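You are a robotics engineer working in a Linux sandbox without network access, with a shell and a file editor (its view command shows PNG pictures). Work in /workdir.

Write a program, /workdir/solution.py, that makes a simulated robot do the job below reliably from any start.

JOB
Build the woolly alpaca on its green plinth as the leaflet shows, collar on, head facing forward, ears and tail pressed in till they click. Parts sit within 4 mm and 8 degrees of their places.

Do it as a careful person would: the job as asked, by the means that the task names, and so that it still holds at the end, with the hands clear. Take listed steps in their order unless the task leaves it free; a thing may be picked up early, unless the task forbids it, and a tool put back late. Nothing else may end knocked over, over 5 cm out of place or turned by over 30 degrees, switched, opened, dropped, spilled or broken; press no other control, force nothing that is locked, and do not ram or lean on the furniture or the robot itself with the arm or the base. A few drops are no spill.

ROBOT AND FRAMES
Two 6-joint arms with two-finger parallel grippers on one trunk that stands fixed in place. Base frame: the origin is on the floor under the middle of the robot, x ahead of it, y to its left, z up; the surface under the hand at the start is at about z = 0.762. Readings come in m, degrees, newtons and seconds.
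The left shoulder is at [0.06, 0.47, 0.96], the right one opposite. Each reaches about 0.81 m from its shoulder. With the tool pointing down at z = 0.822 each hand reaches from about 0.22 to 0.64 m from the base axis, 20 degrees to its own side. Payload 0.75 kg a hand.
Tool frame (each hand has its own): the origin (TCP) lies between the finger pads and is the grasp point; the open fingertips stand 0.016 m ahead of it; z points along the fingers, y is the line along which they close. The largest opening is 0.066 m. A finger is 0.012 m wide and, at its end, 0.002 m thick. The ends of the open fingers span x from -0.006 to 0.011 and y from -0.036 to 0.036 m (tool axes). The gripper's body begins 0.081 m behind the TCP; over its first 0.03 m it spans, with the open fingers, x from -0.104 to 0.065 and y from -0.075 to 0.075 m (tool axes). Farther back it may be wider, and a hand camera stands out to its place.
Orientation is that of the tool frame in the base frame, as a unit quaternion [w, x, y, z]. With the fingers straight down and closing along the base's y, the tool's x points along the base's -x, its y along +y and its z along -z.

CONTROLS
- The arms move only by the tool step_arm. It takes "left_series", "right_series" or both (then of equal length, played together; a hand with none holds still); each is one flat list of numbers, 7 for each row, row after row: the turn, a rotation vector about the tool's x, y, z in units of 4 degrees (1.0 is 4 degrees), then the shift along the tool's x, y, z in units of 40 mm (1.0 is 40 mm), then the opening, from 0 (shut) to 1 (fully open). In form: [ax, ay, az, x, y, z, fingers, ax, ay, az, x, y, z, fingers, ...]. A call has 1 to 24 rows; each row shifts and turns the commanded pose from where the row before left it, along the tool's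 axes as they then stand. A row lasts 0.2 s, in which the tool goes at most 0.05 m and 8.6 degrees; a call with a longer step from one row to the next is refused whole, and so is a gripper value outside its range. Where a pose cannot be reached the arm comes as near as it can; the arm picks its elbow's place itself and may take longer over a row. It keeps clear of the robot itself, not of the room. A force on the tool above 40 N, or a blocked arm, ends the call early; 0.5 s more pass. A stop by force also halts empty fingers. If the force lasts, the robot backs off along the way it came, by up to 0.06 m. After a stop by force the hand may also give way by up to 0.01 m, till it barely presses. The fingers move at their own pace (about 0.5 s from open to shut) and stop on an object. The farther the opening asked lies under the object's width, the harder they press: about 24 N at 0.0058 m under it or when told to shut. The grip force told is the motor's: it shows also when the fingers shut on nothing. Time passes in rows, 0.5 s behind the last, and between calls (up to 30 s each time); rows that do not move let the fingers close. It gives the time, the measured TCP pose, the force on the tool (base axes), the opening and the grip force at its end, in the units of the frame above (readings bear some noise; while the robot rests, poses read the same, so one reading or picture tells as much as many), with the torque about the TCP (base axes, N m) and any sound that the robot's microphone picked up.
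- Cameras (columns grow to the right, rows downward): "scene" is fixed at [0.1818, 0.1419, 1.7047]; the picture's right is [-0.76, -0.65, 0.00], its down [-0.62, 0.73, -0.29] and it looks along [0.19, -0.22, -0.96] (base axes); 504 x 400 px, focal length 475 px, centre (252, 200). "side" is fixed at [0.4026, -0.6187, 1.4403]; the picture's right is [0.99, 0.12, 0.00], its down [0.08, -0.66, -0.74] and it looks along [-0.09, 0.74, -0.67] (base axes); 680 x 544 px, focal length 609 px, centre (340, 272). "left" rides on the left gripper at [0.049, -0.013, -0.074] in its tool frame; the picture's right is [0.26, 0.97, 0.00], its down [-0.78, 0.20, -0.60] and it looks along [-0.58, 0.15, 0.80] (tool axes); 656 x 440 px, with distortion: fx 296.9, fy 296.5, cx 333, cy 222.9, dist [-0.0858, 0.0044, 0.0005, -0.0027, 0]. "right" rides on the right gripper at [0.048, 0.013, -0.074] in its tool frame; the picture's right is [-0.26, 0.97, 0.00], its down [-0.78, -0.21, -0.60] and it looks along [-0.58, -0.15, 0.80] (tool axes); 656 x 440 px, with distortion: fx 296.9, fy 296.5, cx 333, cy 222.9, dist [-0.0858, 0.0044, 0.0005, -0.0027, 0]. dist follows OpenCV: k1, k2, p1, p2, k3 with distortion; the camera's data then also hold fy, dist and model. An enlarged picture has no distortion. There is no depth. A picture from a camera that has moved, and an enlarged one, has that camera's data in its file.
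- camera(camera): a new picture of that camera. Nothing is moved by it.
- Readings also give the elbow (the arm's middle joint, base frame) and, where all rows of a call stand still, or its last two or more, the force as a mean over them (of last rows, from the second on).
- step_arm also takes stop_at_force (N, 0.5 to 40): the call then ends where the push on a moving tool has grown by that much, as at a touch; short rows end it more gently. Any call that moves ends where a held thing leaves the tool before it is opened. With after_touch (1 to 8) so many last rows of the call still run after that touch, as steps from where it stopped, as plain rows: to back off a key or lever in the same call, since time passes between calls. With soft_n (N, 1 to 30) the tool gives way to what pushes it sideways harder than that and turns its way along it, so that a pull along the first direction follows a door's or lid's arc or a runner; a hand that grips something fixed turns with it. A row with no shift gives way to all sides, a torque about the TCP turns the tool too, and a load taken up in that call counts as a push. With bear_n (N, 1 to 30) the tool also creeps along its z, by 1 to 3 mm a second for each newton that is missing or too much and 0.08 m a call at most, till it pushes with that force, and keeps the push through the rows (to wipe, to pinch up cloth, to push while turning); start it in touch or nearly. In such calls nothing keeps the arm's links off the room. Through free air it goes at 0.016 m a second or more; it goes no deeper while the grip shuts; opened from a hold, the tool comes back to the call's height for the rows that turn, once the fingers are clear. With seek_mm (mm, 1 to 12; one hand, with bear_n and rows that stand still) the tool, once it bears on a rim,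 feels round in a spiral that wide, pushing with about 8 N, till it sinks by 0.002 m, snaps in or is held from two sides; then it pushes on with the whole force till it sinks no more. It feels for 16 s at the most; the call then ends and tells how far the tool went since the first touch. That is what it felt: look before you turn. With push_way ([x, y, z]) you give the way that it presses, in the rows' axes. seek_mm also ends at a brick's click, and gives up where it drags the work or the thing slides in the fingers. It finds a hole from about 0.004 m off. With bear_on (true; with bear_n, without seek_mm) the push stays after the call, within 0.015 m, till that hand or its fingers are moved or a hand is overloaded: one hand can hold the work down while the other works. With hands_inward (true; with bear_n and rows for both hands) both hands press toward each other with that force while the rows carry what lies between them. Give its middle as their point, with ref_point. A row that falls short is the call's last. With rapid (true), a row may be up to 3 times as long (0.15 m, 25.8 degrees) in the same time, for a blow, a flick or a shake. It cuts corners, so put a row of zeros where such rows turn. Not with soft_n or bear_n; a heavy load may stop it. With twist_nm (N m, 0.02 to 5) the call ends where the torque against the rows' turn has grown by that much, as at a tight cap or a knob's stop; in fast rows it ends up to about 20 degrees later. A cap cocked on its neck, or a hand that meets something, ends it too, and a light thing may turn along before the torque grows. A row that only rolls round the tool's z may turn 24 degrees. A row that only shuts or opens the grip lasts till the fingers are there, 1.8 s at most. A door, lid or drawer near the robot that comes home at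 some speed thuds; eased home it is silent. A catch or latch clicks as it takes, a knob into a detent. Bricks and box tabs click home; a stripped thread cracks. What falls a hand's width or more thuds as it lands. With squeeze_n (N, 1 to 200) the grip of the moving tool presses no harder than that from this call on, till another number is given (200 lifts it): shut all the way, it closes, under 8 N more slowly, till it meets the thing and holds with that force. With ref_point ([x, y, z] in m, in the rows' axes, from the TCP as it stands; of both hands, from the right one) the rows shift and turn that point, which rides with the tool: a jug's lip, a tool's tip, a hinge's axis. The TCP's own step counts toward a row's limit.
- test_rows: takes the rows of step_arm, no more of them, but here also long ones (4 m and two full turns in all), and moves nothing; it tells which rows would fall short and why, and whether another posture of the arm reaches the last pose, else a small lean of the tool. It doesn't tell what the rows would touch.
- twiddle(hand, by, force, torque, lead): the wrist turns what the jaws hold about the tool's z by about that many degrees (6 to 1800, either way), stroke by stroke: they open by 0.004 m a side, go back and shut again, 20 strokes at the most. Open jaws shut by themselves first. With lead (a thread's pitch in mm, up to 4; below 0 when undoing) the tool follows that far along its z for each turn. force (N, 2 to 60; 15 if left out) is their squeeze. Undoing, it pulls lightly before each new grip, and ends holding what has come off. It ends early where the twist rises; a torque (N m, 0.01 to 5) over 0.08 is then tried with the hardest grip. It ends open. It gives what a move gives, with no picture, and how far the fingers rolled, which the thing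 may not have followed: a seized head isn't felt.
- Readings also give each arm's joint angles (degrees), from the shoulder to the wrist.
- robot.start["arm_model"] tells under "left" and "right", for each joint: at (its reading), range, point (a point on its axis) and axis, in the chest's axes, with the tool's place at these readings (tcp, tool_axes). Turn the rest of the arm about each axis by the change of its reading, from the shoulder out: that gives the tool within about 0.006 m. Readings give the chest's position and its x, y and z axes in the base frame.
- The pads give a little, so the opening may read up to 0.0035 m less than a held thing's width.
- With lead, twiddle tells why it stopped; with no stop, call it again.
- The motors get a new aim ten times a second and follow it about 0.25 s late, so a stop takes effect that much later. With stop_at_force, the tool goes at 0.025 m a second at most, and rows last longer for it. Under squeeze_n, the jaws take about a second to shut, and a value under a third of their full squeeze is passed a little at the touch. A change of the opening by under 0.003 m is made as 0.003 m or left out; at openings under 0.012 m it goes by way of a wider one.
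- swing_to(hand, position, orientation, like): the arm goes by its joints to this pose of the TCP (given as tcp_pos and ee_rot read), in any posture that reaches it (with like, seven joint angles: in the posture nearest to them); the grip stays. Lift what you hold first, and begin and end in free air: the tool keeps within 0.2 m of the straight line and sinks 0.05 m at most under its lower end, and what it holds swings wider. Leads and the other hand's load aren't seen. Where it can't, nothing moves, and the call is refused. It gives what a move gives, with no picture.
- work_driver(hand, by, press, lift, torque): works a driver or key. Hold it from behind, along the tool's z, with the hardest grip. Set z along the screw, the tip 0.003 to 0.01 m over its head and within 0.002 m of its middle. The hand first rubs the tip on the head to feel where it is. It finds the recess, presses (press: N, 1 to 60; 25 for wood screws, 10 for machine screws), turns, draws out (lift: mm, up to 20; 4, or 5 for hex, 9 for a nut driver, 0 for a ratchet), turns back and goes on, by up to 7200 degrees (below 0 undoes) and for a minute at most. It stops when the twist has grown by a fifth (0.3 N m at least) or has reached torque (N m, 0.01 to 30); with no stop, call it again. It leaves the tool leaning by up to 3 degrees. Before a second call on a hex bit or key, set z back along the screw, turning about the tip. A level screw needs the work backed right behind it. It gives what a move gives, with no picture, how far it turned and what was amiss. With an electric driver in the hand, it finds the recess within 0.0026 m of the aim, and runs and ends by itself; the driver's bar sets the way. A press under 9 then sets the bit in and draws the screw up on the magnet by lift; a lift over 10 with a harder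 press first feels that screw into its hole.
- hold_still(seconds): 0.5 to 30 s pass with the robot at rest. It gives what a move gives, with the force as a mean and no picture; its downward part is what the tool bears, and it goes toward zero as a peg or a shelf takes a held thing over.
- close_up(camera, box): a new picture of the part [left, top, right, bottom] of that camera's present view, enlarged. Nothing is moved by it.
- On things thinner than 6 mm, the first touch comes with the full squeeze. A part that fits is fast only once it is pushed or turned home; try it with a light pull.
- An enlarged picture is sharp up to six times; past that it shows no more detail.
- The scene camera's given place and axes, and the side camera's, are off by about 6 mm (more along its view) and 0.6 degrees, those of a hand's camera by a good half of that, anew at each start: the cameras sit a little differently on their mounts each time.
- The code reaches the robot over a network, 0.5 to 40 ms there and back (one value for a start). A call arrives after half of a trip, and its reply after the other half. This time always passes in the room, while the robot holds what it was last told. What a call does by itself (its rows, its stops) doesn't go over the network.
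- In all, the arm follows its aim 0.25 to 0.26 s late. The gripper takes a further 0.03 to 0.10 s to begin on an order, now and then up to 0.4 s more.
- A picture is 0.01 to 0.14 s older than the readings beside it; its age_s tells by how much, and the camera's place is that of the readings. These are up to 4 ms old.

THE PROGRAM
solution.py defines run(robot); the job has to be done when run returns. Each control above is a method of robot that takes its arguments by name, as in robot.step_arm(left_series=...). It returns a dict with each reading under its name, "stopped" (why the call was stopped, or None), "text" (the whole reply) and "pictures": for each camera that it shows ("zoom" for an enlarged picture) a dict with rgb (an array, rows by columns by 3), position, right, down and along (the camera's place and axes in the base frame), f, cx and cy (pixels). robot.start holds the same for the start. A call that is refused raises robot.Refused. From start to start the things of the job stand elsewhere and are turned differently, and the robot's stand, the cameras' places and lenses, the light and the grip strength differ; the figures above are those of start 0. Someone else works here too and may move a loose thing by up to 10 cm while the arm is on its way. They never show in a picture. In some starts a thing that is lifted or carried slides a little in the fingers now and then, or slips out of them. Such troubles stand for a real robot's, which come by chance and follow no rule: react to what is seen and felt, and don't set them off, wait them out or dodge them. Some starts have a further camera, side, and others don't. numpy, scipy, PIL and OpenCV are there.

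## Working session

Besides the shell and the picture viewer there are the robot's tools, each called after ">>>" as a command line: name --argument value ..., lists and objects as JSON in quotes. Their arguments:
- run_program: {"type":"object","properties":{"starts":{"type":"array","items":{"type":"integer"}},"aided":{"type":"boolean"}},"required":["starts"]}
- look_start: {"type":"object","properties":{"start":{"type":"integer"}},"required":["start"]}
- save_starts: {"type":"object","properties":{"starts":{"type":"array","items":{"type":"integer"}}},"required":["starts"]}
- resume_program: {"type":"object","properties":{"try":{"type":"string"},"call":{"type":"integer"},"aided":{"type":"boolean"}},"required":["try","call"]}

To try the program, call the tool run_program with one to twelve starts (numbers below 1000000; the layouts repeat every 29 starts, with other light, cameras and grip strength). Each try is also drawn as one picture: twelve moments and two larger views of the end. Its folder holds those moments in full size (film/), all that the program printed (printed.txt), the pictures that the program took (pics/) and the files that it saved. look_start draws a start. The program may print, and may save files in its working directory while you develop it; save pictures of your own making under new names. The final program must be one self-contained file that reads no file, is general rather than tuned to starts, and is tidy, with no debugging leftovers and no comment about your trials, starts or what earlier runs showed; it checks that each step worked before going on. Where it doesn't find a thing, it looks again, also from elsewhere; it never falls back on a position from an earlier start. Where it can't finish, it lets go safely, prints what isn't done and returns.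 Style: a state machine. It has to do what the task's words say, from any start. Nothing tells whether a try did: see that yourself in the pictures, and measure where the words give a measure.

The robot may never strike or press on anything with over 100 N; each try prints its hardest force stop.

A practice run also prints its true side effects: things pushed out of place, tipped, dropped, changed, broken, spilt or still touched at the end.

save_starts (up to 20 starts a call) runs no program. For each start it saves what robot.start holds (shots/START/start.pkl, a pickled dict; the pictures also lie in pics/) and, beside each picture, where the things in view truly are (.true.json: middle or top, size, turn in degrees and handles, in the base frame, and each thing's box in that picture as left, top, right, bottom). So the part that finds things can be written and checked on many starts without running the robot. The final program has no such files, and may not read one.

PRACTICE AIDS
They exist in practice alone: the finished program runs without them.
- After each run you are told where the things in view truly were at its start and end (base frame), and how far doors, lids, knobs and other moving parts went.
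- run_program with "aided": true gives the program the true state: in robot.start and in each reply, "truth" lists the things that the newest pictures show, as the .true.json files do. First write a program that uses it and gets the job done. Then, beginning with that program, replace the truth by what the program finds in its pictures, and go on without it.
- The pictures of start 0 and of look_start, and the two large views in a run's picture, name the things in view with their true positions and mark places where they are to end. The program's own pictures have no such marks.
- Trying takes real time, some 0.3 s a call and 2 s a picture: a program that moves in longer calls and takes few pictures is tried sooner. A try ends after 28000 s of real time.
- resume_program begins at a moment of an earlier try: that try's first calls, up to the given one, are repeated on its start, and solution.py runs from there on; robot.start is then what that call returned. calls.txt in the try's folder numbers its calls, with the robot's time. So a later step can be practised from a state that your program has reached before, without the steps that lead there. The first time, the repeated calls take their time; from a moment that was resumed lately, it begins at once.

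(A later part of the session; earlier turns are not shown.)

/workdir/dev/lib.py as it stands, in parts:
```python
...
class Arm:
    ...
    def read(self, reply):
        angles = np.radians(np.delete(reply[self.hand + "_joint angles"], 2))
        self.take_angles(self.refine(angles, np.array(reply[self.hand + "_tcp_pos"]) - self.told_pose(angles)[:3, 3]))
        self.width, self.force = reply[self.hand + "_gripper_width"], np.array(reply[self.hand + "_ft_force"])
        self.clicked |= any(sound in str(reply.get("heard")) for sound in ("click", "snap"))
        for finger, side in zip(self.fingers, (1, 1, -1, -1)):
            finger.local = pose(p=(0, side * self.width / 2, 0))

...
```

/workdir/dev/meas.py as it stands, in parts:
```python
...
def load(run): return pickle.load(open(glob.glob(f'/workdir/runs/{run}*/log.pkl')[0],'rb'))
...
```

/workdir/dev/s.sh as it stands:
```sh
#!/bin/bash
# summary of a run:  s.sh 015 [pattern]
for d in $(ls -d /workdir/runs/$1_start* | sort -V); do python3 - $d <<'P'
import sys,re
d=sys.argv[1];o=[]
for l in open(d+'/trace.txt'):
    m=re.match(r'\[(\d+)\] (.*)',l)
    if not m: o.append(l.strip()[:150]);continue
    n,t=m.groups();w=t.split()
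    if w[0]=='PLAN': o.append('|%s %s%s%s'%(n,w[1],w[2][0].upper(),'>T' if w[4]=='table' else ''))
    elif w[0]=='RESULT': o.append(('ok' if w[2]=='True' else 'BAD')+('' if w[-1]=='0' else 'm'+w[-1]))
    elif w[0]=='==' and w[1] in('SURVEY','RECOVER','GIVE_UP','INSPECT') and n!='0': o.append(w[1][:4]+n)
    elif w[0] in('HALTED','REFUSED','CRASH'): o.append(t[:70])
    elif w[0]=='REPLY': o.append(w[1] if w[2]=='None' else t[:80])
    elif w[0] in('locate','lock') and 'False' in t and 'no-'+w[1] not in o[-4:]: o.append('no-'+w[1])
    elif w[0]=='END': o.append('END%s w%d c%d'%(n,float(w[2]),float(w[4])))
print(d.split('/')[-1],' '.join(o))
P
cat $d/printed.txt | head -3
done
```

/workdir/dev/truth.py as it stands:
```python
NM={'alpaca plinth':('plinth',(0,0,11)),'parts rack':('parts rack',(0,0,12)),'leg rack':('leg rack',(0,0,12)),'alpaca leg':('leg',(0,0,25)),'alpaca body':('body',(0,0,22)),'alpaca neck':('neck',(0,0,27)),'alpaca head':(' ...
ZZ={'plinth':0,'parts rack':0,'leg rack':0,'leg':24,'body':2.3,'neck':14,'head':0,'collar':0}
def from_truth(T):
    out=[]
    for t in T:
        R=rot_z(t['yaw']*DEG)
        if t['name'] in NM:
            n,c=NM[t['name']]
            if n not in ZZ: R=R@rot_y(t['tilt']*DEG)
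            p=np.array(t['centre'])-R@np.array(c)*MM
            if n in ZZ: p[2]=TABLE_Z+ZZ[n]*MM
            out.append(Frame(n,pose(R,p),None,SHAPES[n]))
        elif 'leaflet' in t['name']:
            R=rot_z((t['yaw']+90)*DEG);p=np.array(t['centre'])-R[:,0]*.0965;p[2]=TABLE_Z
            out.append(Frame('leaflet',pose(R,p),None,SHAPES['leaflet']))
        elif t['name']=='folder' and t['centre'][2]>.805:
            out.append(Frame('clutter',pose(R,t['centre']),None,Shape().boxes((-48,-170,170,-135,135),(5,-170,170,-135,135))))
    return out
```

>>> run_program --starts '[2,6,8,9,14,20,21,26]' --aided true

```text
start 2: the program ran to its end; ended at 714 s after 607 calls; force stops 0; side effects: none; picture: runs/017_start2/film.png
truly, at the start (base frame, m): alpaca plinth middle [0.428, -0.023, 0.773], turned -94.0 degrees; alpaca leg middle [0.462, 0.182, 0.811], turned -94.0 degrees; alpaca leg middle [0.516, 0.178, 0.811], turned -94.0 degrees; alpaca leg middle [0.459, 0.134, 0.811], turned -94.0 degrees; alpaca leg middle [0.513, 0.13, 0.811], turned -94.0 degrees; alpaca body middle [0.286, 0.132, 0.786], turned 115.0 degrees; alpaca neck middle [0.272, -0.141, 0.803], turned 107.0 degrees; beaded collar middle [0.325, -0.087, 0.767], turned -176.0 degrees; alpaca head middle [0.536, -0.198, 0.778], turned -174.0 degrees; alpaca ear middle [0.479, -0.137, 0.768], turned -64.0 degrees; alpaca ear middle [0.54, 0.029, 0.768], turned -18.0 degrees; pompom tail middle [0.322, -0.192, 0.771], turned 132.0 degrees; parts rack middle [0.415, -0.2, 0.774], turned -90.0 degrees; leg rack middle [0.488, 0.156, 0.774], turned -94.0 degrees; folder middle [0.345, 0.479, 0.81], turned -88.0 degrees; woolly alpaca leaflet middle [0.683, -0.006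, 0.895], turned -91.0 degrees
truly, at the end (base frame, m): alpaca plinth middle [0.429, -0.023, 0.773], turned -94.0 degrees; alpaca leg middle [0.418, 0.018, 0.809], turned 147.0 degrees; alpaca leg middle [0.413, -0.062, 0.809], turned -110.0 degrees; alpaca leg middle [0.439, -0.064, 0.809], turned 144.0 degrees; alpaca leg middle [0.444, 0.016, 0.809], turned -109.0 degrees; alpaca body middle [0.429, -0.023, 0.86], turned 86.0 degrees; alpaca neck middle [0.431, 0.017, 0.91], turned -4.0 degrees; beaded collar middle [0.431, 0.017, 0.887], turned -177.0 degrees; alpaca head middle [0.432, 0.029, 0.954], turned 86.0 degrees; alpaca ear middle [0.422, 0.015, 0.98], turned -122.0 degrees; alpaca ear middle [0.441, 0.013, 0.98], turned -167.0 degrees; pompom tail middle [0.425, -0.069, 0.89], turned -135.0 degrees; folder middle [0.345, 0.479, 0.81], turned -88.0 degrees; folder middle [0.345, 0.483, 0.8], turned -93.0 degrees; folder middle [0.345, 0.501, 0.79], turned -85.0 degrees; folder middle [0.345, 0.491, 0.778], turned -92.0 degrees

start 6: the program ran to its end; ended at 618 s after 591 calls; force stops 0; side effects: none; picture: runs/017_start6/film.png
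truly, at the start (base frame, m): alpaca plinth middle [0.479, -0.081, 0.773], turned 0.0 degrees; alpaca leg middle [0.405, 0.153, 0.811], turned -76.0 degrees; alpaca leg middle [0.457, 0.166, 0.811], turned -76.0 degrees; alpaca leg middle [0.417, 0.106, 0.811], turned -76.0 degrees; alpaca leg middle [0.469, 0.12, 0.811], turned -76.0 degrees; alpaca body middle [0.292, 0.071, 0.786], turned -84.0 degrees; alpaca neck middle [0.339, -0.158, 0.803], turned -156.0 degrees; beaded collar middle [0.566, -0.174, 0.767], turned 51.0 degrees; alpaca head middle [0.276, -0.233, 0.778], turned 79.0 degrees; alpaca ear middle [0.4, -0.207, 0.768], turned 12.0 degrees; alpaca ear middle [0.465, -0.252, 0.768], turned 59.0 degrees; pompom tail middle [0.527, 0.009, 0.771], turned -24.0 degrees; leg rack middle [0.437, 0.136, 0.774], turned -76.0 degrees; parts rack middle [0.398, -0.265, 0.774], turned -92.0 degrees; folder middle [0.345, 0.429, 0.81], turned -88.0 degrees; folder middle [0.345, 0.433, 0.8], turned -93.0 degrees
truly, at the end (base frame, m): alpaca plinth middle [0.478, -0.08, 0.773], turned 0.0 degrees; alpaca leg middle [0.438, -0.093, 0.809], turned 45.0 degrees; alpaca leg middle [0.518, -0.067, 0.809], turned 14.0 degrees; alpaca leg middle [0.518, -0.093, 0.809], turned -75.0 degrees; alpaca leg middle [0.438, -0.067, 0.809], turned -2.0 degrees; alpaca body middle [0.478, -0.08, 0.86], turned -180.0 degrees; alpaca neck middle [0.438, -0.08, 0.91], turned -180.0 degrees; beaded collar middle [0.438, -0.079, 0.887], turned 51.0 degrees; alpaca head middle [0.426, -0.08, 0.954], turned 180.0 degrees; alpaca ear middle [0.441, -0.071, 0.98], turned -45.0 degrees; alpaca ear middle [0.441, -0.09, 0.98], turned -149.0 degrees; pompom tail middle [0.524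, -0.08, 0.89], turned 114.0 degrees; folder middle [0.345, 0.429, 0.81], turned -88.0 degrees; folder middle [0.345, 0.433, 0.8], turned -93.0 degrees; folder middle [0.345, 0.451, 0.79], turned -85.0 degrees; folder middle [0.345, 0.441, 0.778], turned -92.0 degrees

start 8: the program ran to its end; ended at 654 s after 583 calls; force stops 0; side effects: none; picture: runs/017_start8/film.png
truly, at the start (base frame, m): alpaca plinth middle [0.491, -0.076, 0.773], turned -87.0 degrees; alpaca leg middle [0.372, 0.163, 0.811], turned -96.0 degrees; alpaca leg middle [0.425, 0.158, 0.811], turned -96.0 degrees; alpaca leg middle [0.367, 0.115, 0.811], turned -96.0 degrees; alpaca leg middle [0.421, 0.11, 0.811], turned -96.0 degrees; alpaca body middle [0.358, -0.026, 0.786], turned -102.0 degrees; alpaca neck middle [0.413, -0.13, 0.803], turned -16.0 degrees; beaded collar middle [0.619, -0.221, 0.767], turned -90.0 degrees; alpaca head middle [0.596, -0.028, 0.778], turned -36.0 degrees; alpaca ear middle [0.547, -0.206, 0.768], turned -41.0 degrees; alpaca ear middle [0.307, -0.257, 0.768], turned -152.0 degrees; pompom tail middle [0.343, -0.274, 0.771], turned -92.0 degrees; leg rack middle [0.396, 0.136, 0.774], turned -96.0 degrees; parts rack middle [0.465, -0.25, 0.774], turned -90.0 degrees; folder middle [0.395, 0.429, 0.81], turned -88.0 degrees; folder middle [0.395, 0.433, 0.8], turned -93.0 degrees
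truly, at the end (base frame, m): alpaca plinth middle [0.49, -0.076, 0.773], turned -87.0 degrees; alpaca leg middle [0.501, -0.036, 0.809], turned 34.0 degrees; alpaca leg middle [0.475, -0.037, 0.809], turned 49.0 degrees; alpaca leg middle [0.505, -0.116, 0.809], turned -132.0 degrees; alpaca leg middle [0.479, -0.117, 0.809], turned -131.0 degrees; alpaca body middle [0.49, -0.076, 0.86], turned -87.0 degrees; alpaca neck middle [0.492, -0.116, 0.91], turned 3.0 degrees; beaded collar middle [0.492, -0.117, 0.887], turned -57.0 degrees; alpaca head middle [0.493, -0.128, 0.954], turned -88.0 degrees; alpaca ear middle [0.501, -0.113, 0.98], turned -155.0 degrees; alpaca ear middle [0.482, -0.114, 0.98], turned -156.0 degrees; pompom tail middle [0.488, -0.03, 0.89], turned -135.0 degrees; paste tub lid middle [0.41, 0.702, 0.908], turned -90.0 degrees; folder middle [0.395, 0.429, 0.81], turned -88.0 degrees; folder middle [0.395, 0.433, 0.8], turned -93.0 degrees; folder middle [0.395, 0.451, 0.79], turned -85.0 degrees

start 9: the program ran to its end; ended at 631 s after 611 calls; force stops 0; side effects: none; picture: runs/017_start9/film.png
truly, at the start (base frame, m): alpaca plinth middle [0.401, -0.04, 0.773], turned 73.0 degrees; alpaca leg middle [0.438, 0.165, 0.811], turned -88.0 degrees; alpaca leg middle [0.492, 0.167, 0.811], turned -88.0 degrees; alpaca leg middle [0.441, 0.117, 0.811], turned -88.0 degrees; alpaca leg middle [0.494, 0.119, 0.811], turned -88.0 degrees; alpaca body middle [0.316, 0.148, 0.786], turned 136.0 degrees; alpaca neck middle [0.505, -0.1, 0.803], turned -166.0 degrees; beaded collar middle [0.257, -0.048, 0.767], turned -136.0 degrees; alpaca head middle [0.252, -0.186, 0.778], turned -113.0 degrees; alpaca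 ear middle [0.516, 0.058, 0.768], turned -46.0 degrees; alpaca ear middle [0.27, -0.042, 0.779], turned 98.0 degrees; pompom tail middle [0.497, -0.192, 0.771], turned -108.0 degrees; parts rack middle [0.466, -0.262, 0.774], turned -78.0 degrees; leg rack middle [0.466, 0.142, 0.774], turned -88.0 degrees; woolly alpaca leaflet middle [0.666, -0.08, 0.895], turned -84.0 degrees; folder middle [0.345, 0.429, 0.81], turned -88.0 degrees
truly, at the end (base frame, m): alpaca plinth middle [0.402, -0.042, 0.773], turned 73.0 degrees; alpaca leg middle [0.401, 0.0, 0.809], turned 132.0 degrees; alpaca leg middle [0.377, -0.077, 0.809], turned -123.0 degrees; alpaca leg middle [0.402, -0.084, 0.809], turned 163.0 degrees; alpaca leg middle [0.426, -0.008, 0.809], turned -92.0 degrees; alpaca body middle [0.402, -0.042, 0.86], turned 73.0 degrees; alpaca neck middle [0.414, -0.004, 0.91], turned 164.0 degrees; beaded collar middle [0.414, -0.004, 0.887], turned 100.0 degrees; alpaca head middle [0.417, 0.007, 0.954], turned 75.0 degrees; alpaca ear middle [0.404, -0.005, 0.98], turned 89.0 degrees; alpaca ear middle [0.422, -0.01, 0.98], turned -148.0 degrees; pompom tail middle [0.388, -0.086, 0.89], turned -125.0 degrees; folder middle [0.345, 0.429, 0.81], turned -88.0 degrees; folder middle [0.345, 0.433, 0.8], turned -93.0 degrees; folder middle [0.345, 0.451, 0.79], turned -85.0 degrees; folder middle [0.345, 0.441, 0.778], turned -92.0 degrees

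start 14: the program ran to its end; ended at 518 s after 356 calls; force stops 0; side effects: none; picture: runs/017_start14/film.png
truly, at the start (base frame, m): alpaca plinth middle [0.507, 0.04, 0.773], turned -87.0 degrees; alpaca leg middle [0.357, 0.288, 0.811], turned -89.0 degrees; alpaca leg middle [0.411, 0.289, 0.811], turned -89.0 degrees; alpaca leg middle [0.358, 0.24, 0.811], turned -89.0 degrees; alpaca leg middle [0.412, 0.241, 0.811], turned -89.0 degrees; alpaca body middle [0.276, 0.147, 0.786], turned -86.0 degrees; alpaca neck middle [0.269, 0.029, 0.803], turned 83.0 degrees; beaded collar middle [0.335, 0.029, 0.767], turned -114.0 degrees; alpaca head middle [0.579, -0.132, 0.778], turned -25.0 degrees; alpaca ear middle [0.28, -0.077, 0.768], turned -65.0 degrees; alpaca ear middle [0.372, -0.048, 0.768], turned 78.0 degrees; pompom tail middle [0.341, -0.092, 0.771], turned -37.0 degrees; parts rack middle [0.415, -0.1, 0.774], turned -90.0 degrees; leg rack middle [0.385, 0.265, 0.774], turned -89.0 degrees; woolly alpaca leaflet middle [0.736, 0.099, 0.895], turned -90.0 degrees; folder middle [0.345, 0.579, 0.81], turned -88.0 degrees
truly, at the end (base frame, m): alpaca plinth middle [0.507, 0.04, 0.773], turned -86.0 degrees; alpaca leg middle [0.491, 0.078, 0.809], turned 142.0 degrees; alpaca leg middle [0.497, -0.001, 0.809], turned 123.0 degrees; alpaca leg middle [0.517, 0.08, 0.809], turned 137.0 degrees; alpaca leg middle [0.522, 0.001, 0.809], turned 106.0 degrees; alpaca body middle [0.233, 0.135, 0.788], turned -91.0 degrees; alpaca neck middle [0.385, 0.14, 0.803], turned 94.0 degrees; beaded collar middle [0.335, 0.029, 0.767], turned -114.0 degrees; alpaca head middle [0.579, -0.132, 0.778], turned -25.0 degrees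; alpaca ear middle [0.28, -0.077, 0.768], turned -65.0 degrees; alpaca ear middle [0.372, -0.048, 0.768], turned 78.0 degrees; pompom tail middle [0.341, -0.092, 0.771], turned -37.0 degrees; folder middle [0.345, 0.579, 0.81], turned -88.0 degrees; folder middle [0.345, 0.583, 0.8], turned -93.0 degrees; folder middle [0.345, 0.601, 0.79], turned -85.0 degrees; folder middle [0.345, 0.591, 0.778], turned -92.0 degrees
Not done: body, tail, neck, collar, head, ear

start 20: the program ran to its end; ended at 851 s after 781 calls; force stops 0; side effects: none; picture: runs/017_start20/film.png
truly, at the start (base frame, m): alpaca plinth middle [0.465, 0.047, 0.773], turned -90.0 degrees; alpaca leg middle [0.506, 0.218, 0.811], turned -72.0 degrees; alpaca leg middle [0.557, 0.235, 0.811], turned -72.0 degrees; alpaca leg middle [0.52, 0.173, 0.811], turned -72.0 degrees; alpaca leg middle [0.572, 0.189, 0.811], turned -72.0 degrees; alpaca body middle [0.389, 0.232, 0.786], turned -61.0 degrees; alpaca neck middle [0.575, -0.179, 0.803], turned 131.0 degrees; beaded collar middle [0.351, -0.128, 0.767], turned -177.0 degrees; alpaca head middle [0.39, -0.039, 0.778], turned -90.0 degrees; alpaca ear middle [0.383, -0.188, 0.768], turned -125.0 degrees; alpaca ear middle [0.466, -0.07, 0.768], turned 166.0 degrees; pompom tail middle [0.588, -0.117, 0.771], turned 30.0 degrees; leg rack middle [0.539, 0.204, 0.774], turned -72.0 degrees; parts rack middle [0.476, -0.125, 0.774], turned -90.0 degrees
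truly, at the end (base frame, m): alpaca plinth middle [0.464, 0.047, 0.773], turned -90.0 degrees; alpaca leg middle [0.451, 0.087, 0.809], turned -91.0 degrees; alpaca leg middle [0.477, 0.087, 0.809], turned -121.0 degrees; alpaca leg middle [0.451, 0.007, 0.809], turned -41.0 degrees; alpaca leg middle [0.477, 0.007, 0.809], turned -58.0 degrees; alpaca body middle [0.464, 0.047, 0.86], turned 90.0 degrees; alpaca neck middle [0.464, 0.087, 0.91], turned 89.0 degrees; beaded collar middle [0.464, 0.086, 0.887], turned -163.0 degrees; alpaca head middle [0.464, 0.099, 0.954], turned 88.0 degrees; alpaca ear middle [0.473, 0.083, 0.98], turned -147.0 degrees; alpaca ear middle [0.486, -0.044, 0.768], turned 78.0 degrees; pompom tail middle [0.464, 0.001, 0.89], turned 149.0 degrees; folder middle [0.395, 0.529, 0.81], turned -88.0 degrees; folder middle [0.395, 0.533, 0.8], turned -93.0 degrees
Not done: ear

start 21: the program ran to its end; ended at 762 s after 781 calls; force stops 0; side effects: none; picture: runs/017_start21/film.png
truly, at the start (base frame, m): alpaca plinth middle [0.485, 0.03, 0.773], turned -90.0 degrees; alpaca leg middle [0.449, 0.21, 0.811], turned -61.0 degrees; alpaca leg middle [0.497, 0.236, 0.811], turned -61.0 degrees; alpaca leg middle [0.473, 0.168, 0.811], turned -61.0 degrees; alpaca leg middle [0.52, 0.194, 0.811], turned -61.0 degrees; alpaca body middle [0.337, 0.146, 0.786], turned -93.0 degrees; alpaca neck middle [0.309, -0.138, 0.803], turned -154.0 degrees; beaded collar middle [0.387, 0.009, 0.767], turned 132.0 degrees; alpaca head middle [0.308, -0.029, 0.778], turned -116.0 degrees; alpaca ear middle [0.42, -0.142, 0.768], turned -96.0 degrees; alpaca ear middle [0.552, 0.004, 0.768], turned 154.0 degrees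; pompom tail middle [0.373, -0.042, 0.771], turned -132.0 degrees; parts rack middle [0.48, -0.122, 0.774], turned -89.0 degrees; leg rack middle [0.485, 0.202, 0.774], turned -61.0 degrees
truly, at the end (base frame, m): alpaca plinth middle [0.456, 0.037, 0.773], turned -90.0 degrees; alpaca leg middle [0.469, 0.077, 0.809], turned 149.0 degrees; alpaca leg middle [0.443, 0.077, 0.809], turned -85.0 degrees; alpaca leg middle [0.469, -0.003, 0.809], turned -166.0 degrees; alpaca leg middle [0.443, -0.003, 0.809], turned -43.0 degrees; alpaca body middle [0.456, 0.037, 0.86], turned 90.0 degrees; alpaca neck middle [0.456, 0.077, 0.91], turned 0.0 degrees; beaded collar middle [0.456, 0.077, 0.887], turned 72.0 degrees; alpaca head middle [0.456, 0.089, 0.954], turned 90.0 degrees; alpaca ear middle [0.465, 0.074, 0.98], turned 114.0 degrees; alpaca ear middle [0.552, 0.004, 0.768], turned 154.0 degrees; pompom tail middle [0.456, -0.009, 0.89], turned 84.0 degrees; folder middle [0.395, 0.529, 0.81], turned -88.0 degrees; folder middle [0.395, 0.533, 0.8], turned -93.0 degrees; folder middle [0.395, 0.551, 0.79], turned -85.0 degrees; folder middle [0.395, 0.541, 0.778], turned -92.0 degrees
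Not done: ear

start 26: the program ran to its end; ended at 601 s after 533 calls; force stops 0; side effects: none; picture: runs/017_start26/film.png
truly, at the start (base frame, m): alpaca plinth middle [0.487, 0.054, 0.773], turned 90.0 degrees; alpaca leg middle [0.473, 0.248, 0.811], turned -88.0 degrees; alpaca leg middle [0.527, 0.25, 0.811], turned -88.0 degrees; alpaca leg middle [0.474, 0.2, 0.811], turned -88.0 degrees; alpaca leg middle [0.528, 0.202, 0.811], turned -88.0 degrees; alpaca body middle [0.334, 0.039, 0.786], turned 172.0 degrees; alpaca neck middle [0.546, -0.153, 0.803], turned -108.0 degrees; beaded collar middle [0.592, 0.007, 0.767], turned -112.0 degrees; alpaca head middle [0.318, -0.163, 0.778], turned 113.0 degrees; alpaca ear middle [0.382, 0.143, 0.768], turned 54.0 degrees; alpaca ear middle [0.5, -0.11, 0.768], turned 107.0 degrees; pompom tail middle [0.403, -0.031, 0.771], turned -12.0 degrees; parts rack middle [0.484, -0.172, 0.774], turned -73.0 degrees; leg rack middle [0.501, 0.225, 0.774], turned -88.0 degrees
truly, at the end (base frame, m): alpaca plinth middle [0.488, 0.054, 0.773], turned 90.0 degrees; alpaca leg middle [0.501, 0.014, 0.809], turned 30.0 degrees; alpaca leg middle [0.501, 0.094, 0.809], turned -105.0 degrees; alpaca leg middle [0.475, 0.014, 0.809], turned 45.0 degrees; alpaca leg middle [0.475, 0.094, 0.809], turned -61.0 degrees; alpaca body middle [0.488, 0.054, 0.86], turned 90.0 degrees; alpaca neck middle [0.487, 0.094, 0.91], turned 0.0 degrees; beaded collar middle [0.487, 0.094, 0.887], turned -52.0 degrees; alpaca head middle [0.487, 0.106, 0.954], turned 90.0 degrees; alpaca ear middle [0.497, 0.091, 0.98], turned 150.0 degrees; alpaca ear middle [0.497, -0.107, 0.768], turned 105.0 degrees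; pompom tail middle [0.488, 0.008, 0.89], turned -123.0 degrees; folder middle [0.395, 0.529, 0.81], turned -88.0 degrees; folder middle [0.395, 0.533, 0.8], turned -93.0 degrees; folder middle [0.395, 0.551, 0.79], turned -85.0 degrees; folder middle [0.395, 0.541, 0.778], turned -92.0 degrees
Not done: ear
```

```bash
cd /workdir; dev/s.sh 017
```

```text
017_start2 |43 earL>T |46 legL ok |89 legL ok |131 legL ok |172 legL ok |220 earR>T |248 bodyL ok |292 tailR snap ok |336 neckR ok |381 collarL ok |432 headR>T |463 headL ok |502 earL snap ok |552 earR snap ok INSP601 END607 w1189 c164
017_start6 |42 legR ok |78 legL ok |120 legL ok |164 legL ok |208 bodyR ok |244 tailL snap ok |294 neckL ok |337 collarR ok |383 headR ok |422 earR snap ok |469 earR>T |503 earR BAD |557 earL snap ok INSP585 END591 w1055 c105
017_start8 |43 headL>T |74 legR ok |119 legR ok |168 legL ok |219 legL ok |264 bodyR ok |304 tailR snap ok |349 neckR ok |389 collarR ok |433 headR ok |473 earR snap ok |523 earR snap ok INSP577 END583 w1049 c120
017_start9 |43 legL ok |85 legL ok |128 legL ok |170 legL ok |212 bodyL ok |248 tailR snap ok |296 neckR ok |332 earR>T RECO344 SURV347 |364 collarR ok |417 headR ok |461 earL snap ok |513 earL>T |548 earL snap ok INSP605 END611 w1037 c120
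017_start14 |40 legL ok |81 legL ok |124 legL ok |164 legL ok |206 bodyL REPLY None stopped in row 4 (left hand): the held thing left the tool; the comma HALTED stopped in row 4 (left hand): the held thing left the tool; the RECO218 SURV223 SURV237 no-body |252 neckL>T SURV283 SURV298 SURV313 SURV328 SURV343 GIVE356 END356 w890 c232
Not done: body, tail, neck, collar, head, ear
017_start20 |42 earL>T |46 legL ok |89 legL ok |141 legL ok |179 legL ok |227 bodyL ok |264 tailR snap ok |310 neckR ok |356 collarL ok |405 headR>T |434 headL ok |472 earR snap ok SURV523 no-ear SURV557 SURV591 SURV625 SURV641 no-ear SURV655 SURV669 SURV683 SURV697 no-ear SURV711 SURV725 SURV739 SURV753 no-ear SURV767 GIVE781 END781 w1523 c315
Not done: ear
017_start21 |44 earL>T |50 legL SURV72 ok |119 legL ok |164 legL ok |204 legL ok |251 bodyL ok |285 tailR snap ok |336 neckR ok |388 collarL ok |443 headL ok |491 earR>T |520 earL snap ok |578 earR>T no-ear SURV582 SURV599 SURV613 SURV627 SURV641 SURV655 SURV669 SURV683 SURV697 SURV711 SURV725 SURV739 SURV753 SURV767 GIVE781 END781 w1302 c210
Not done: ear
017_start26 |43 collarL>T |76 legL ok |118 legL ok |164 legL ok |201 legL ok |247 bodyL ok |285 tailR snap ok |336 neckR ok |380 collarL ok |425 headL ok |465 earL snap ok |514 earR>T GIVE527 END533 w986 c122
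Not done: ear
```

```bash
cd /workdir && awk -F'[][]' '$2>=206 && $2<=300' runs/017_start14/trace.txt | cut -c1-220 | grep -v '   n ' | head -80; python3 - <<'EOF'
exec(open('/workdir/dev/rs.py').read())
L=load('017_start14')
for k in (216,217,218,223,236,250):
    n,a,r=L[k-1];print(k,n,r.get('stopped'),r.get('heard'),r.get('left_gripper_width'),[(t['centre'],t['yaw'],t['tilt'],t['size']) for t in r.get('truth',[]) if 'body' in t['name']])
EOF
```

```text
[206] study [205, 206] *plinth=0.95 *leg=0.81 [-0.4  0.4  0.  -0.  -0.   0.1] [-0.3  0.3 -0.3  0.3  0.  -0.4] 0.1s
[206] RESULT leg True [-0.  -0.2 -0.3] 0.30 click False misses 0
[206] == CHOOSE
[206] PLAN body left to body [ 0.  0. 77.] tilt 23 open 66 w 50 6.9s
[206] == REACH
[207] travel left [ 59.  31.  91.  -7.  82. 158.] err [-0.1 -0.4  0.3 -0.2 -0.2 -0.2] 0.0s
[208] study [208] *body=0.92 [ 0.2 -0.4  0.  -0.   0.  -0.1] 0.0s
[211] settle True 3 [ -0.2  -1.3 -33.3] -> [ 0.2 -0.5  0.8 -0.1 -0.  -0.2]
[212] study [212] *body=0.92 [ 0.1 -0.1  0.  -0.  -0.   0.1] 0.0s
[213] settle True 1 [ 0.8 -1.2 -5. ] -> [-0.4  0.4  0.1 -0.3 -0.  -0.3]
[215] settle True 2 [-0.4  0.4 -5.9] -> [-0.4  0.  -0.3  0.2  0.1 -0.1]
[215] == TAKE
[216] grip 0.00 51.30
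[218] REPLY None stopped in row 4 (left hand): the held thing left the tool; the commanded pose is now the measured one
[218] HALTED stopped in row 4 (left hand): the held thing left the tool; the commanded pose is now the measured one
[218] == RECOVER
[219] grip 0.00 0.00
[223] == SURVEY
[237] study [237] *plinth=0.98 *leg rack=0.89 *parts rack=0.83 *head=0.92 *collar=0.86 *neck=0.87 *tail=0.77 *ear=0.61 *ear=0.69 [-0.   0.1  0.  -0.   0.  -0.1] [ 0.7  0.4  0.  -0.  -0.   4.8] 1.1s
[237] socket body False
[237] locate body 1 0.52 True [230. 137. 795.] tilt 0
[237] == CHOOSE
[237] == SURVEY
[249] study [249] *plinth=0.98 *body=0.61 *leg rack=0.88 *parts rack=0.83 *head=0.93 *collar=0.86 *neck=0.88 *tail=0.77 *ear=0.64 *ear=0.68 [ 0.   0.1 -0.  -0.  -0.  -0. ] [ 0.1  0.1 -0.   0.   0.   0. ] 1.1s
[249] == CHOOSE
[249] == EXAMINE
[250] travel left [ 57.  10. 107.   8.  67.  -6.] err [-0.1 -0.3  0.6  0.3  0.1  0.1] 0.0s
[251] study [251] *body=0.54 [ 0.4  1.3  0.  -0.  -0.   1.1] 0.4s
[252] socket body False
[252] locate body 1 0.47 False [237. 138. 795.] tilt 0
[252] locate body 3 0.85 True [229. 137. 787.] tilt 93
[252] == CHOOSE
[252] PLAN neck left to table [390. 140. 776.] tilt 23 open 46 w 24 10.1s
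[252] == REACH
[253] travel left [ 65.  20. 101.  -6.  40.  21.] err [-0.3 -0.1 -0.1  0.   0.2 -0. ] 0.0s
[254] study [254] *neck=0.79 [-0.2 -0.5 -0.  -0.  -0.  -0.1] 0.0s
[260] settle True 6 [ -1.8  -1.7 -55. ] -> [ 0.  -1.   1.3 -0.1  0.1 -0. ]
[261] study [261] *neck=0.70 [ 0.7 -0.4 -0.  -0.  -0.   0.6] 0.3s
[264] settle True 3 [ 0.8 -0.6 -4.8] -> [ 0.6  0.5  0.3  0.4 -0.6  0.3]
[265] settle True 1 [ 0.6  0.5 -5.7] -> [ 0.6  0.5 -0.9  0.1 -0.2 -0. ]
[265] == TAKE
[266] grip 0.00 22.00
[270] study [270] *neck=0.72 [-0.3  0.6  0.  -0.7 -1.  -3.3] 0.5s
[270] == CARRY
[271] travel left [ 44.  21. 108.   1.  32.   5.] err [ 0.2  0.2  0.1  0.2 -0.3  0.2] 0.0s
[271] == ALIGN
[272] study [272] *neck=0.75 [-0.6  0.3  0.5  0.4  0.3 -0.5] 0.4s
[274] settle True 2 [  1.5   1.5 -19.9] -> [ 0.3  0.6 -0.3  0.1 -0.1 -0.1]
[274] == INSERT
[275] == RELEASE
[276] grip 34.10 33.90
[279] == CHECK
[280] study [280] *neck=0.78 [-0.3  0.  -0.  -0.  -0.   2.3] 0.1s
[280] == CHOOSE
[280] == FORESEE
[280] == CHOOSE
[280] == EXAMINE
[282] travel right [72. 47. 47.  3. 75. -4.] err [ 0.1  0.9 -0.6 -0.   0.3  0.4] 0.1s
[283] study [283] *body=0.89 [-0.3 -1.5 -0.1  0.2 -0.4 -0.4] 0.0s
[283] == CHOOSE
[283] == SURVEY
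[296] study [296] *plinth=0.98 *body=0.81 *leg rack=0.90 *parts rack=0.83 *head=0.93 *collar=0.86 *neck=0.80 *tail=0.75 *ear=0.60 *ear=0.59 [ 0.3 -0.2  0.  -0.  -0.   0. ] [-0.6 -0.2  0.   0.  -0.  -3.9] 1.1s
[296] == CHOOSE
[296] == EXAMINE
[297] travel left [ 57.  10. 107.   8.  67.  -6.] err [-0.1  0.6 -0.4 -0.2  0.3 -0.1] 0.0s
[298] study [298] *body=0.73 [ 0.6  0.7 -0.2 -0.6  0.  -0.7] 0.3s
[298] == CHOOSE
[298] == SURVEY
216 step_arm None None 0.0513 [([0.276, 0.147, 0.786], -86.0, 0, [0.125, 0.052, 0.049])]
217 step_arm None None 0.0513 [([0.277, 0.146, 0.792], -86.0, 0, [0.125, 0.052, 0.049])]
218 step_arm stopped in row 4 (left hand): the held thing left the tool; the commanded pose is now the measured one None 0.0 [([0.233, 0.135, 0.788], -91.0, 89, [0.125, 0.052, 0.049])]
223 step_arm None None 0.0656 [([0.233, 0.135, 0.788], -91.0, 89, [0.125, 0.052, 0.049])]
236 close_up None None None [([0.233, 0.135, 0.788], -91.0, 89, [0.125, 0.052, 0.049])]
250 step_arm None None 0.0656 [([0.233, 0.135, 0.788], -91.0, 89, [0.125, 0.052, 0.049])]
```

```bash
cd /workdir && f(){ awk -F'[][]' "\$2>=$2 && \$2<=$3" runs/017_start$1/trace.txt | cut -c1-200 | grep -v '   n '; }; echo == 20; f 20 40 48; f 20 520 560; echo == 21; f 21 42 52; f 21 576 600 | head -24
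```

```text
== 20
[40] == CHOOSE
[40] == FORESEE
[40] == EXAMINE
[41] travel right [42. 51. 42.  5. 89. -0.] err [ 0.1  0.3 -0.6  0.   0.2  0. ] 0.0s
[42] study [42] *ear=0.67 [ 0.5 -1.  -0.   0.   0.  -0.6] 0.3s
[42] == CHOOSE
[42] == FORESEE
[42] PLAN ear left to table [350.  73. 768.] tilt -84 open 54 w 40 19.1s
[42] == REACH
[44] travel left [ 44.  62.  43.  40.  56. -71.] err [ 0.1 -0.4  1.1  0.1 -0.6 -0.7] 0.1s
[45] study [45] *ear=0.33 [ 8.7  9.4  0.   0.   0.  24.3] 0.5s
[46] socket ear False
[46] locate ear 3 0.73 True [ 761. -207.  768.] tilt 89
[46] == CHOOSE
[46] PLAN leg left to leg [-40. -13.  22.] tilt 30 open 36 w 14 0.9s
[46] == REACH
[47] travel left [ 23.  36.  78.  23.  44. -48.] err [-0.1 -0.   0.5  0.3 -0.5 -0.3] 0.1s
[48] study [48] *leg rack=0.82 *leg=0.84 [-0.7  0.2 -0.1  0.  -0.   0.1] [-0.7  0.2 -0.4 -0.1  0.3  0. ] 0.0s
[521] == CHECK
[523] study [522, 523] *ear=0.93 [-0.7  0.1  0.   0.  -0.  -0.1] [-0.7  0.1  0.5  0.6  0.1 -0.2] 0.0s
[523] RESULT ear True [-0.  0.  0.] 0.00 click True misses 0
[523] == CHOOSE
[523] == EXAMINE
[523] == SURVEY
[539] study [539] *plinth=0.98 *leg rack=0.85 *parts rack=0.88 *ear=0.03 [ 0.2 -0.1  0.  -0.  -0.   0. ] [0.2 0.  0.  0.  0.  0. ] 0.5s
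[539] socket ear False
[539] locate ear 3 0.46 False [ 761. -207.  768.] tilt 90
[540] travel right [26. 38. 56.  6. 82. -1.] err [-0.  -0.4  0.9  0.  -0.5 -0.1] 0.0s
[541] study [541]  0.0s
[541] socket ear False
[541] locate ear 3 0.52 False [ 761. -207.  768.] tilt 90
[542] travel right [39. 44. 49.  7. 69. -2.] err [ 0.2 -0.2  0.6 -0.2 -0.4 -0. ] 0.0s
[543] study [543] leg=0.44 0.1s
[543] socket ear False
[543] locate ear 3 0.40 False [ 761. -207.  768.] tilt 90
[544] travel right [34. 14. 95.  6. 67. -3.] err [-0.1 -0.1  0.1  0.  -0.3 -0.1] 0.0s
[545] study [545]  0.0s
[545] socket ear False
[545] locate ear 3 0.52 False [ 761. -207.  768.] tilt 90
[546] travel left [ 48.  10. 107.  10.  36. -12.] err [ 0.1  0.2 -0.4 -0.5  0.5  0.3] 0.0s
[547] study [547]  0.0s
[547] socket ear False
[547] locate ear 3 0.43 False [ 761. -207.  768.] tilt 90
[548] travel left [27. 39. 54.  4. 83. -3.] err [-0.   0.3 -0.6  0.1  0.2  0.1] 0.1s
[549] study [549]  0.0s
[549] socket ear False
[549] locate ear 3 0.41 False [ 761. -207.  768.] tilt 90
[550] travel right [ 46.  -4. 118.   6.  62.  -5.] err [-0.2  0.   0.1  0.2 -0.6 -0.1] 0.0s
[551] study [551]  0.0s
[551] socket ear False
[551] locate ear 3 0.41 False [ 761. -207.  768.] tilt 90
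[552] travel left [34. 14. 94.  5. 67. -5.] err [-0.  -0.3  0.1  0.1 -0.2  0.1] 0.0s
[553] study [553]  0.0s
[553] socket ear False
[553] locate ear 3 0.55 False [ 761. -207.  768.] tilt 90
[554] travel left [60. 24. 80.  4. 72. -5.] err [-0.   0.1  0.   0.1 -0.   0.1] 0.0s
[555] study [555] leg=0.54 0.0s
[555] socket ear False
[555] locate ear 3 0.51 False [ 761. -207.  768.] tilt 90
[556] travel left [ 46.  -3. 117.   5.  62.  -7.] err [ 0.2  0.1 -0.1 -0.1 -0.1  0.1] 0.0s
[557] study [557] leg rack=0.40 0.0s
[557] socket ear False
[557] locate ear 3 0.51 False [ 761. -207.  768.] tilt 90
[557] == CHOOSE
[557] == SURVEY
== 21
[42] == CHOOSE
[42] == FORESEE
[42] == EXAMINE
[43] travel left [39. 47. 56. 11. 55. -8.] err [ 0.2 -0.2 -0.  -0.3  0.4  0.4] 0.1s
[44] study [44] *ear=0.76 [-1.5  0.9 -0.   0.   0.  -0.6] 0.2s
[44] == CHOOSE
[44] == FORESEE
[44] PLAN ear left to table [ 370. -123.  768.] tilt -60 open 17 w 12 14.4s
[44] == REACH
[45] travel left [44. 63. 38. -8. 53. 23.] err [ 0.1  0.  -0.  -0.  -0.1 -0.1] 0.0s
[46] study [46] plinth=0.02 *ear=0.70 [ 0.2  1.   0.  -0.  -0.   1.1] 0.2s
[48] settle True 2 [  0.5   2.  -20.6] -> [ 0.4 -0.8  2.  -0.1 -0.  -0.2]
[49] study [49] plinth=0.01 *ear=0.83 [-1.6  0.5  0.  -0.   0.  -1.6] 0.1s
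[50] == CHOOSE
[50] == FORESEE
[50] == CHOOSE
[50] PLAN leg left to leg [-40. -13.  22.] tilt 38 open 36 w 14 0.7s
[50] == REACH
[51] travel left [ 46.  52.  49. -27. 100. 120.] err [-0.2  0.2 -0.1 -0.   0.3 -0.5] 0.1s
[52] study [52] *leg rack=0.86 *leg=0.78 [-0.4 -0.1  0.   0.  -0.   0. ] [-0.4 -0.  -0.1 -0.2  0.3 -0.2] 0.1s
[576] == CHECK
[578] study [577, 578] *ear=0.92 [-0.3  0.4  0.   0.  -0.   0.3] [-0.6  0.6  0.7  0.3 -0.4  0.5] 0.0s
[578] RESULT ear True [ 0. -0. -0.] 0.00 click True misses 0
[578] == CHOOSE
[578] PLAN ear right to table [ 360. -153.  768.] tilt 89 open 62 w 40 4.2s
[578] == REACH
[580] travel right [  44.   32.   90.   -4.   53. -135.] err [ 0.3 -0.1  0.1 -0.5 -0.2  0.6] 0.0s
[581] study [581] *ear=0.16 [ 0.1  0.   0.  -0.  -0.   0. ] 0.3s
[582] socket ear False
[582] locate ear 3 0.43 False [ 421. -146.  768.] tilt 90
[582] == SURVEY
[599] study [599] *plinth=0.96 *leg rack=0.93 *parts rack=0.85 [ 0.1  0.  -0.   0.   0.   0. ] [ 0.2  0.1  0.   0.  -0.  -0. ] 0.1s
[599] socket ear False
[599] locate ear 3 0.70 True [550.   5. 768.] tilt 90
[599] == CHOOSE
[599] == SURVEY
```

```bash
cd /workdir && f(){ awk -F'[][]' "\$2>=$2 && \$2<=$3" runs/017_start$1/trace.txt | cut -c1-200 ; }; echo == 26; f 26 514 535; echo == 9; f 9 332 347; echo == 6; f 6 520 585 | grep -v "   n None"
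```

```text
== 26
[514] study [513, 514] *ear=0.96 [-0.5  0.2  0.   0.  -0.   0.3] [-0.7  0.3  0.3  0.  -0.1  0.3] 0.1s
[514] RESULT ear True [0. 0. 0.] 0.00 click True misses 0
[514] == CHOOSE
[514] PLAN ear right to table [493. -67. 768.] tilt 90 open 62 w 40 5.9s
[514] == REACH
[515] travel right [ 40.  54.  48.  -3.  78. 123.] err [ 0.1 -0.   0.  -0.1 -0.3 -0.1] 0.0s
[516] study [516] *ear=0.81 [ 1.6 -2.2  0.   0.  -0.   3.8] 0.3s
[517]   n None [  0.3  -3.8 -12. ] -> [-1.1  0.2  0.7 -0.2  0.   0. ] F [0. 1. 1.]
[518]   n None [ -1.1   0.2 -12. ] -> [-0.4  0.8 -1.2 -0.2  0.   0.1] F [1. 1. 2.]
[519]   n None [-0.4  0.8 -9.4] -> [ 1.3 -0.4  1.3 -0.3 -0.7  0.1] F [-6. -5.  1.]
[519] settle True 3 [  0.3  -3.8 -32.9] -> [ 1.3 -0.4  1.3 -0.3 -0.7  0.1]
[520] study [520] *ear=0.82 [-0.   0.3  0.  -0.   0.  -1.3] 0.1s
[521]   n None [ 1.6  0.3 -4.7] -> [-0.6 -0.4 -0.7 -0.4  0.2 -0.1] F [1. 0. 1.]
[521] settle True 1 [ 1.6  0.3 -4.7] -> [-0.6 -0.4 -0.7 -0.4  0.2 -0.1]
[522]   n 0 [-0.6 -0.4 -4. ] -> [ 1.  -0.2  0.7  0.1 -0.2 -0.1] F [-6. -6.  1.]
[523]   n 0 [ 1.  -0.2 -2. ] -> [-0.5  0.4  0.2  0.2  0.1  0.1] F [1. 1. 2.]
[523] settle True 2 [-0.6 -0.4 -6.7] -> [-0.5  0.4  0.2  0.2  0.1  0.1]
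[523] == TAKE
[524] grip 0.00 38.20
[525]   n 0 [0. 0. 5.] -> [-0.5  0.6 -0.9  0.1  0.1  0. ] F [ 6.  6. -3.] h 5.3
[527] study [527] *ear=0.93 [-0.4  2.   2.6 -0.8  3.   3.1] 0.0s
[527] == CARRY
[527] == GIVE_UP
[528] travel right [ 40.  54.  48.  -3.  78. 123.] err [ 0.1  0.1 -0.1  0.1  0.2  0. ] 0.0s
[530] grip 62.00 62.10
[533] END wall 986.68 cpu 122.00 clock 601.50 MB 196
== 9
[332] study [331, 332] *neck=0.82 [ 0.1  0.1  0.  -0.  -0.  -0.1] [ 0.1 -0.2  0.2  0.1  0.3 -0.7] 0.1s
[332] RESULT neck True [-0.2  0.   0.2] 0.39 click False misses 0
[332] == CHOOSE
[332] PLAN ear right to table [ 337. -190.  768.] tilt -90 open 62 w 40 6.2s
[332] == REACH
[334] travel right [ 66.  33.  89.  -6.  56. 161.] err [ 0.1  0.  -0.1  0.  -0.2  0. ] 0.3s
[335] study [335] *ear=0.87 [ 1.6  1.4  6.1 -0.2  1.6  0.9] 0.0s
[336]   n None [  1.5  -0.2 -12. ] -> [ 0.2  0.1 -0.6 -0.1 -0.1  0.2] F [-2. -4.  1.]
[337]   n None [ 0.2  0.1 -4.2] -> [ 0.4 -0.5 -0.5  0.1 -0.4  0. ] F [-2. -5.  1.]
[337] settle True 2 [  1.5  -0.2 -15.6] -> [ 0.4 -0.5 -0.5  0.1 -0.4  0. ]
[338] study [338] *ear=0.89 [ 0.  -0.1 -0.1 -0.1  0.7 -0.2] 0.0s
[339]   n None [ 0.2 -1.1 -6.9] -> [-0.4 -1.8 -0.2 -0.3  0.2 -0.2] F [0. 1. 2.]
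[340]   n None [-0.4 -1.8 -0.2] -> [ 0.1 -0.1  0.1  0.1  0.1  0.3] F [ 0.  0. -1.]
[340] settle True 2 [ 0.2 -1.1 -6.9] -> [ 0.1 -0.1  0.1  0.1  0.1  0.3]
[341]   n 0 [ 0.1 -0.1 -4. ] -> [-0.2 -0.5 -0.3  0.1  0.3  0.2] F [-0. -0.  1.]
[342]   n 0 [-0.2 -0.5 -2.2] -> [ 0.1 -0.4 -1.2  0.2  0.2  0.2] F [-2. -4.  3.]
[342] settle True 2 [ 0.1 -0.1 -5.9] -> [ 0.1 -0.4 -1.2  0.2  0.2  0.2]
[342] == TAKE
[343] grip 0.00 7.40
[344] grip 62.00 61.80
[344] == RECOVER
[345]   n 0 [0. 0. 6.] -> [ 0.6 -0.5 -0.3 -0.   0.  -0. ] F [ 1. -0. -2.]
[346]   n 0 [ 0.6 -0.5  5.7] -> [ 0.4 -0.9 -0.3 -0.   0.  -0. ] F [-0. -1. -4.]
[347] == SURVEY
== 6
[521] study [520, 521] *ear=0.91 [-0.1  0.1  0.   0.  -0.   0.3] [-1.   0.6 -0.3 -0.9  0.3  0.1] 0.1s
[524] settle True 3 [  2.2  -0.3 -28.8] -> [-0.4  0.5 -0.1 -0.   0.1  0.3]
[526] study [525, 526] *ear=0.88 [-0. -0.  0.  0. -0. -0.] [-0.   0.1  0.1 -0.3  0.  -0. ] 0.0s
[527] settle True 1 [-0.3  1.1 -3.9] -> [-0.3 -0.4  0.4 -0.   0.1  0.1]
[527] == INSERT
[528]   n 0.01 [-0.3 -0.4 -2.2] -> [-0.4 -0.4 -0.3  0.1 -0.1  0.1] F [-2. -1.  1.] h 10.7
[529]   n 0.01 [-0.4 -0.4 -2.2] -> [-0.  -0.3 -1.3  0.1  0.2 -0.1] F [4. 2. 0.] h 9.7
[530]   n 0.01 [-0.  -0.3 -2.2] -> [ 0.3 -0.3  0.7  0.3 -0.2 -0.1] F [-4. -1. -1.] h 6.9
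[531]   n 0.01 [ 0.3 -0.3 -2.2] -> [ 0.7 -0.3 -0.8  0.4 -0.2 -0.3] F [-0. -1.  2.] h 5.4
[532]   n 0.01 [ 0.7 -0.3 -2.2] -> [-0.5  0.5  0.1  0.3  0.1  0. ] F [ 6.  2. -0.] h 3.1
[533]   n 0.01 [-0.5  0.5 -4. ] -> [-0.7 -1.1 -2.4 -0.5  0.1  0.6] F [2. 1. 5.] h 1.5
[534]   n 0.01 [-0.7 -1.1 -2.5] -> [-0.  -0.9 -2.4 -0.1 -0.1  0.7] F [0. 0. 4.] h 1.4
[535]   n 0.81 [-0.  -0.9 -2.4] -> [-0.4 -0.9 -2.5 -0.1  0.3  0.5] F [0. 0. 5.] h 1.5
[536]   n 1.61 [-0.4 -0.9 -2.5] -> [-0.2 -0.9 -2.4 -0.1  0.1  0.6] F [1. 1. 6.] h 1.4
[536] == PRESS
[537] grip 22.40 22.70
[538]   n 0 [0. 0. 8.] -> [ 0.3  0.2  0.4  0.1  0.  -0.1] F [-0.  0. -2.] h 3.0
[539]   n 0 [0.3 0.2 6.4] -> [-0.1 -0.1  0.7  0.   0.  -0.1] F [ 0.  0. -3.] h 8.7
[540] settle True 1 [1.2 1.2 8.7] -> [-0.4 -0.6 -0.4 -0.2 -0.3  0.2]
[541] grip 0.00 0.00
[542]   n 6 [-0.2 -0.9 -1. ] -> [0.9 1.3 1.7 0.6 0.  0.4] F [1. 1. 2.] h -1.3
[543]   n 11 [ 0.9  1.3 -1. ] -> [-1.4  2.3  3.4  0.4 -0.1  0.3] F [-1. -1.  9.] h -5.7
[544]   n 15 [-1.4  2.3 -1. ] -> [-1.6  1.7 -0.8 -0.5 -0.4  0.4] F [ 3. -0. 20.] h -5.9
[545]   n 18 [-1.6  1.7 -1. ] -> [-2.3  3.5 -0.7 -0.2  0.   0.5] F [ 1. -0. 18.] h -6.2
[546]   n 21 [-2.3  3.5 -1. ] -> [-2.6  4.8 -0.9  0.   0.3  0.9] F [ 4. -0. 20.] h -6.3
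[547]   n 24 [-2.6  4.8 -1. ] -> [-1.   4.7 -1.1  0.1  0.1  0.5] F [-2. -3. 24.] h -6.3
[548]   n 27 [-1.   4.7 -1. ] -> [-0.7  4.7 -1.   0.1 -0.1  0.5] F [-2. -3. 25.] h -6.3
[549]   n 30 [-0.7  4.7 -1. ] -> [ 0.2  4.9 -0.6  0.1 -0.2  0.3] F [-4. -3. 29.] h -6.7
[550]   n 0 [0.2 4.9 0. ] -> [-0.5 -1.9 -1.6 -0.5 -0.3  0.3] F [-3. -3.  3.] h -5.1
[550] == RELEASE
[551] grip 22.40 22.10
[552]   n 0 [0. 0. 7.] -> [ 0.4  1.1  1.4  0.4  0.1 -0. ] F [-1.  0. -3.]
[553]   n 0 [0.4 1.1 7. ] -> [ 0.6  0.4 -0.2  0.1  0.2 -0.2] F [-1.  0. -3.]
[554]   n 0 [0.6 0.4 1.2] -> [-0.3 -0.7 -0.5 -0.4  0.3  0. ] F [4. 1. 1.]
[555] == CHECK
[557] study [556, 557] *ear=0.95 [-0.4  0.5  0.  -0.  -0.   0.1] [-0.8  0.3  1.5  0.3  1.  -0. ] 0.1s
[557] RESULT ear False [0.5 0.1 1.5] 1.01 click False misses 0
[557] == CHOOSE
[557] PLAN ear left to ear [ -5. -10.  32.] tilt 52 open 34 w 12 0.6s
[557] == REACH
[559] travel left [ 54.  29.  69.  12.  29. -14.] err [ 0.  -0.2  0.4  0.1 -0.1 -0. ] 0.1s
[560] study [560] *ear=0.88 [ 0.1  0.   0.  -0.  -0.   0. ] [-0.   0.2 -0.1 -0.1 -0.2  0.3] 0.0s
[563] settle True 3 [  1.5  -1.  -19.9] -> [-0.6 -0.6  1.2 -0.4 -0.2 -0.1]
[564] study [564] tail=0.52 *ear=0.90 [ 0. -0.  0. -0. -0. -0.] [ 0.1 -0.   0.1 -0.  -0.   0.2] 0.0s
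[565] settle True 1 [-0.8 -1.4 -4.6] -> [-0.2  0.4 -0.2  0.1  0.1  0.3]
[566]   n 0 [-0.2  0.4 -4. ] -> [ 0.2  0.3  0.6 -0.1 -0.   0.3] F [-1. -0.  2.]
[566] settle True 1 [-0.2  0.4 -6.2] -> [ 0.2  0.3 -1.5 -0.1 -0.   0.3]
[566] == TAKE
[567] grip 0.00 10.90
[567] == INSERT
[568]   n 0.01 [ 1.   0.3 -2.5] -> [ 0.   0.6 -2.6 -0.2 -0.1 -0. ] F [0. 1. 4.] h 1.6
[569]   n 0.81 [ 0.   0.6 -2.6] -> [-0.4  0.7 -2.7 -0.1 -0.  -0.1] F [ 1. -0.  4.] h 1.7
[570]   n 1.61 [-0.4  0.7 -2.7] -> [-0.9  1.1 -2.6  0.2  0.2 -0.1] F [-0.  1.  7.] h 1.6
[570] == PRESS
[571] grip 22.40 22.70
[572]   n 0 [0. 0. 8.] -> [ 0.8  0.5  0.5 -0.  -0.3  0.2] F [-0. -1. -2.] h 9.4
[573]   n 0 [0.8 0.5 6.5] -> [-1.5 -1.1  0.4 -0.3  0.2 -0.2] F [ 1. -1. -3.] h 15.5
[575] settle True 2 [-1.9 -1.   2.1] -> [ 0.2  0.1 -0.4  0.1 -0.1 -0. ]
[576] grip 0.00 7.00
[577]   n 6 [-0.9  1.1 -1. ] -> [-0.2 -0.2 -0.3 -0.3 -0.1  0.2] F [0. 0. 6.] h 0.9
[578]   n 11 [-0.2 -0.2 -1. ] -> [-0.3 -1.6 -0.9 -0.5 -0.2 -0. ] F [ 1. -2. 10.] h 0.7
[579] REPLY snap None
[579]   n 15 [-0.3 -1.6 -1. ] -> [-0.7 -2.   0.3 -0.2 -0.2  0.1] F [ 2. -1. 18.] h -0.6
[580]   n 0 [-0.7 -2.   0. ] -> [-1.1  1.1 -0.6  0.3  0.   0.1] F [-2.  4.  3.] h 0.1
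[580] == RELEASE
[581] grip 22.40 22.10
[582]   n 0 [0. 0. 7.] -> [-0.3  0.5  1.6  0.1  0.3  0.2] F [ 0. -1. -2.]
[583]   n 0 [-0.3  0.5  7. ] -> [ 0.3  0.5 -2.4  0.1  0.2  0.3] F [-0. -1. -3.]
[584] == CHECK
[585] study [585] *ear=0.96 [-0.3  0.5  0.  -0.   0.   0.6] [-0.4  0.1  0.6  0.   0.2  0.6] 0.0s
[585] RESULT ear True [0. 0. 0.] 0.00 click True misses 0
[585] == CHOOSE
[585] == INSPECT
```

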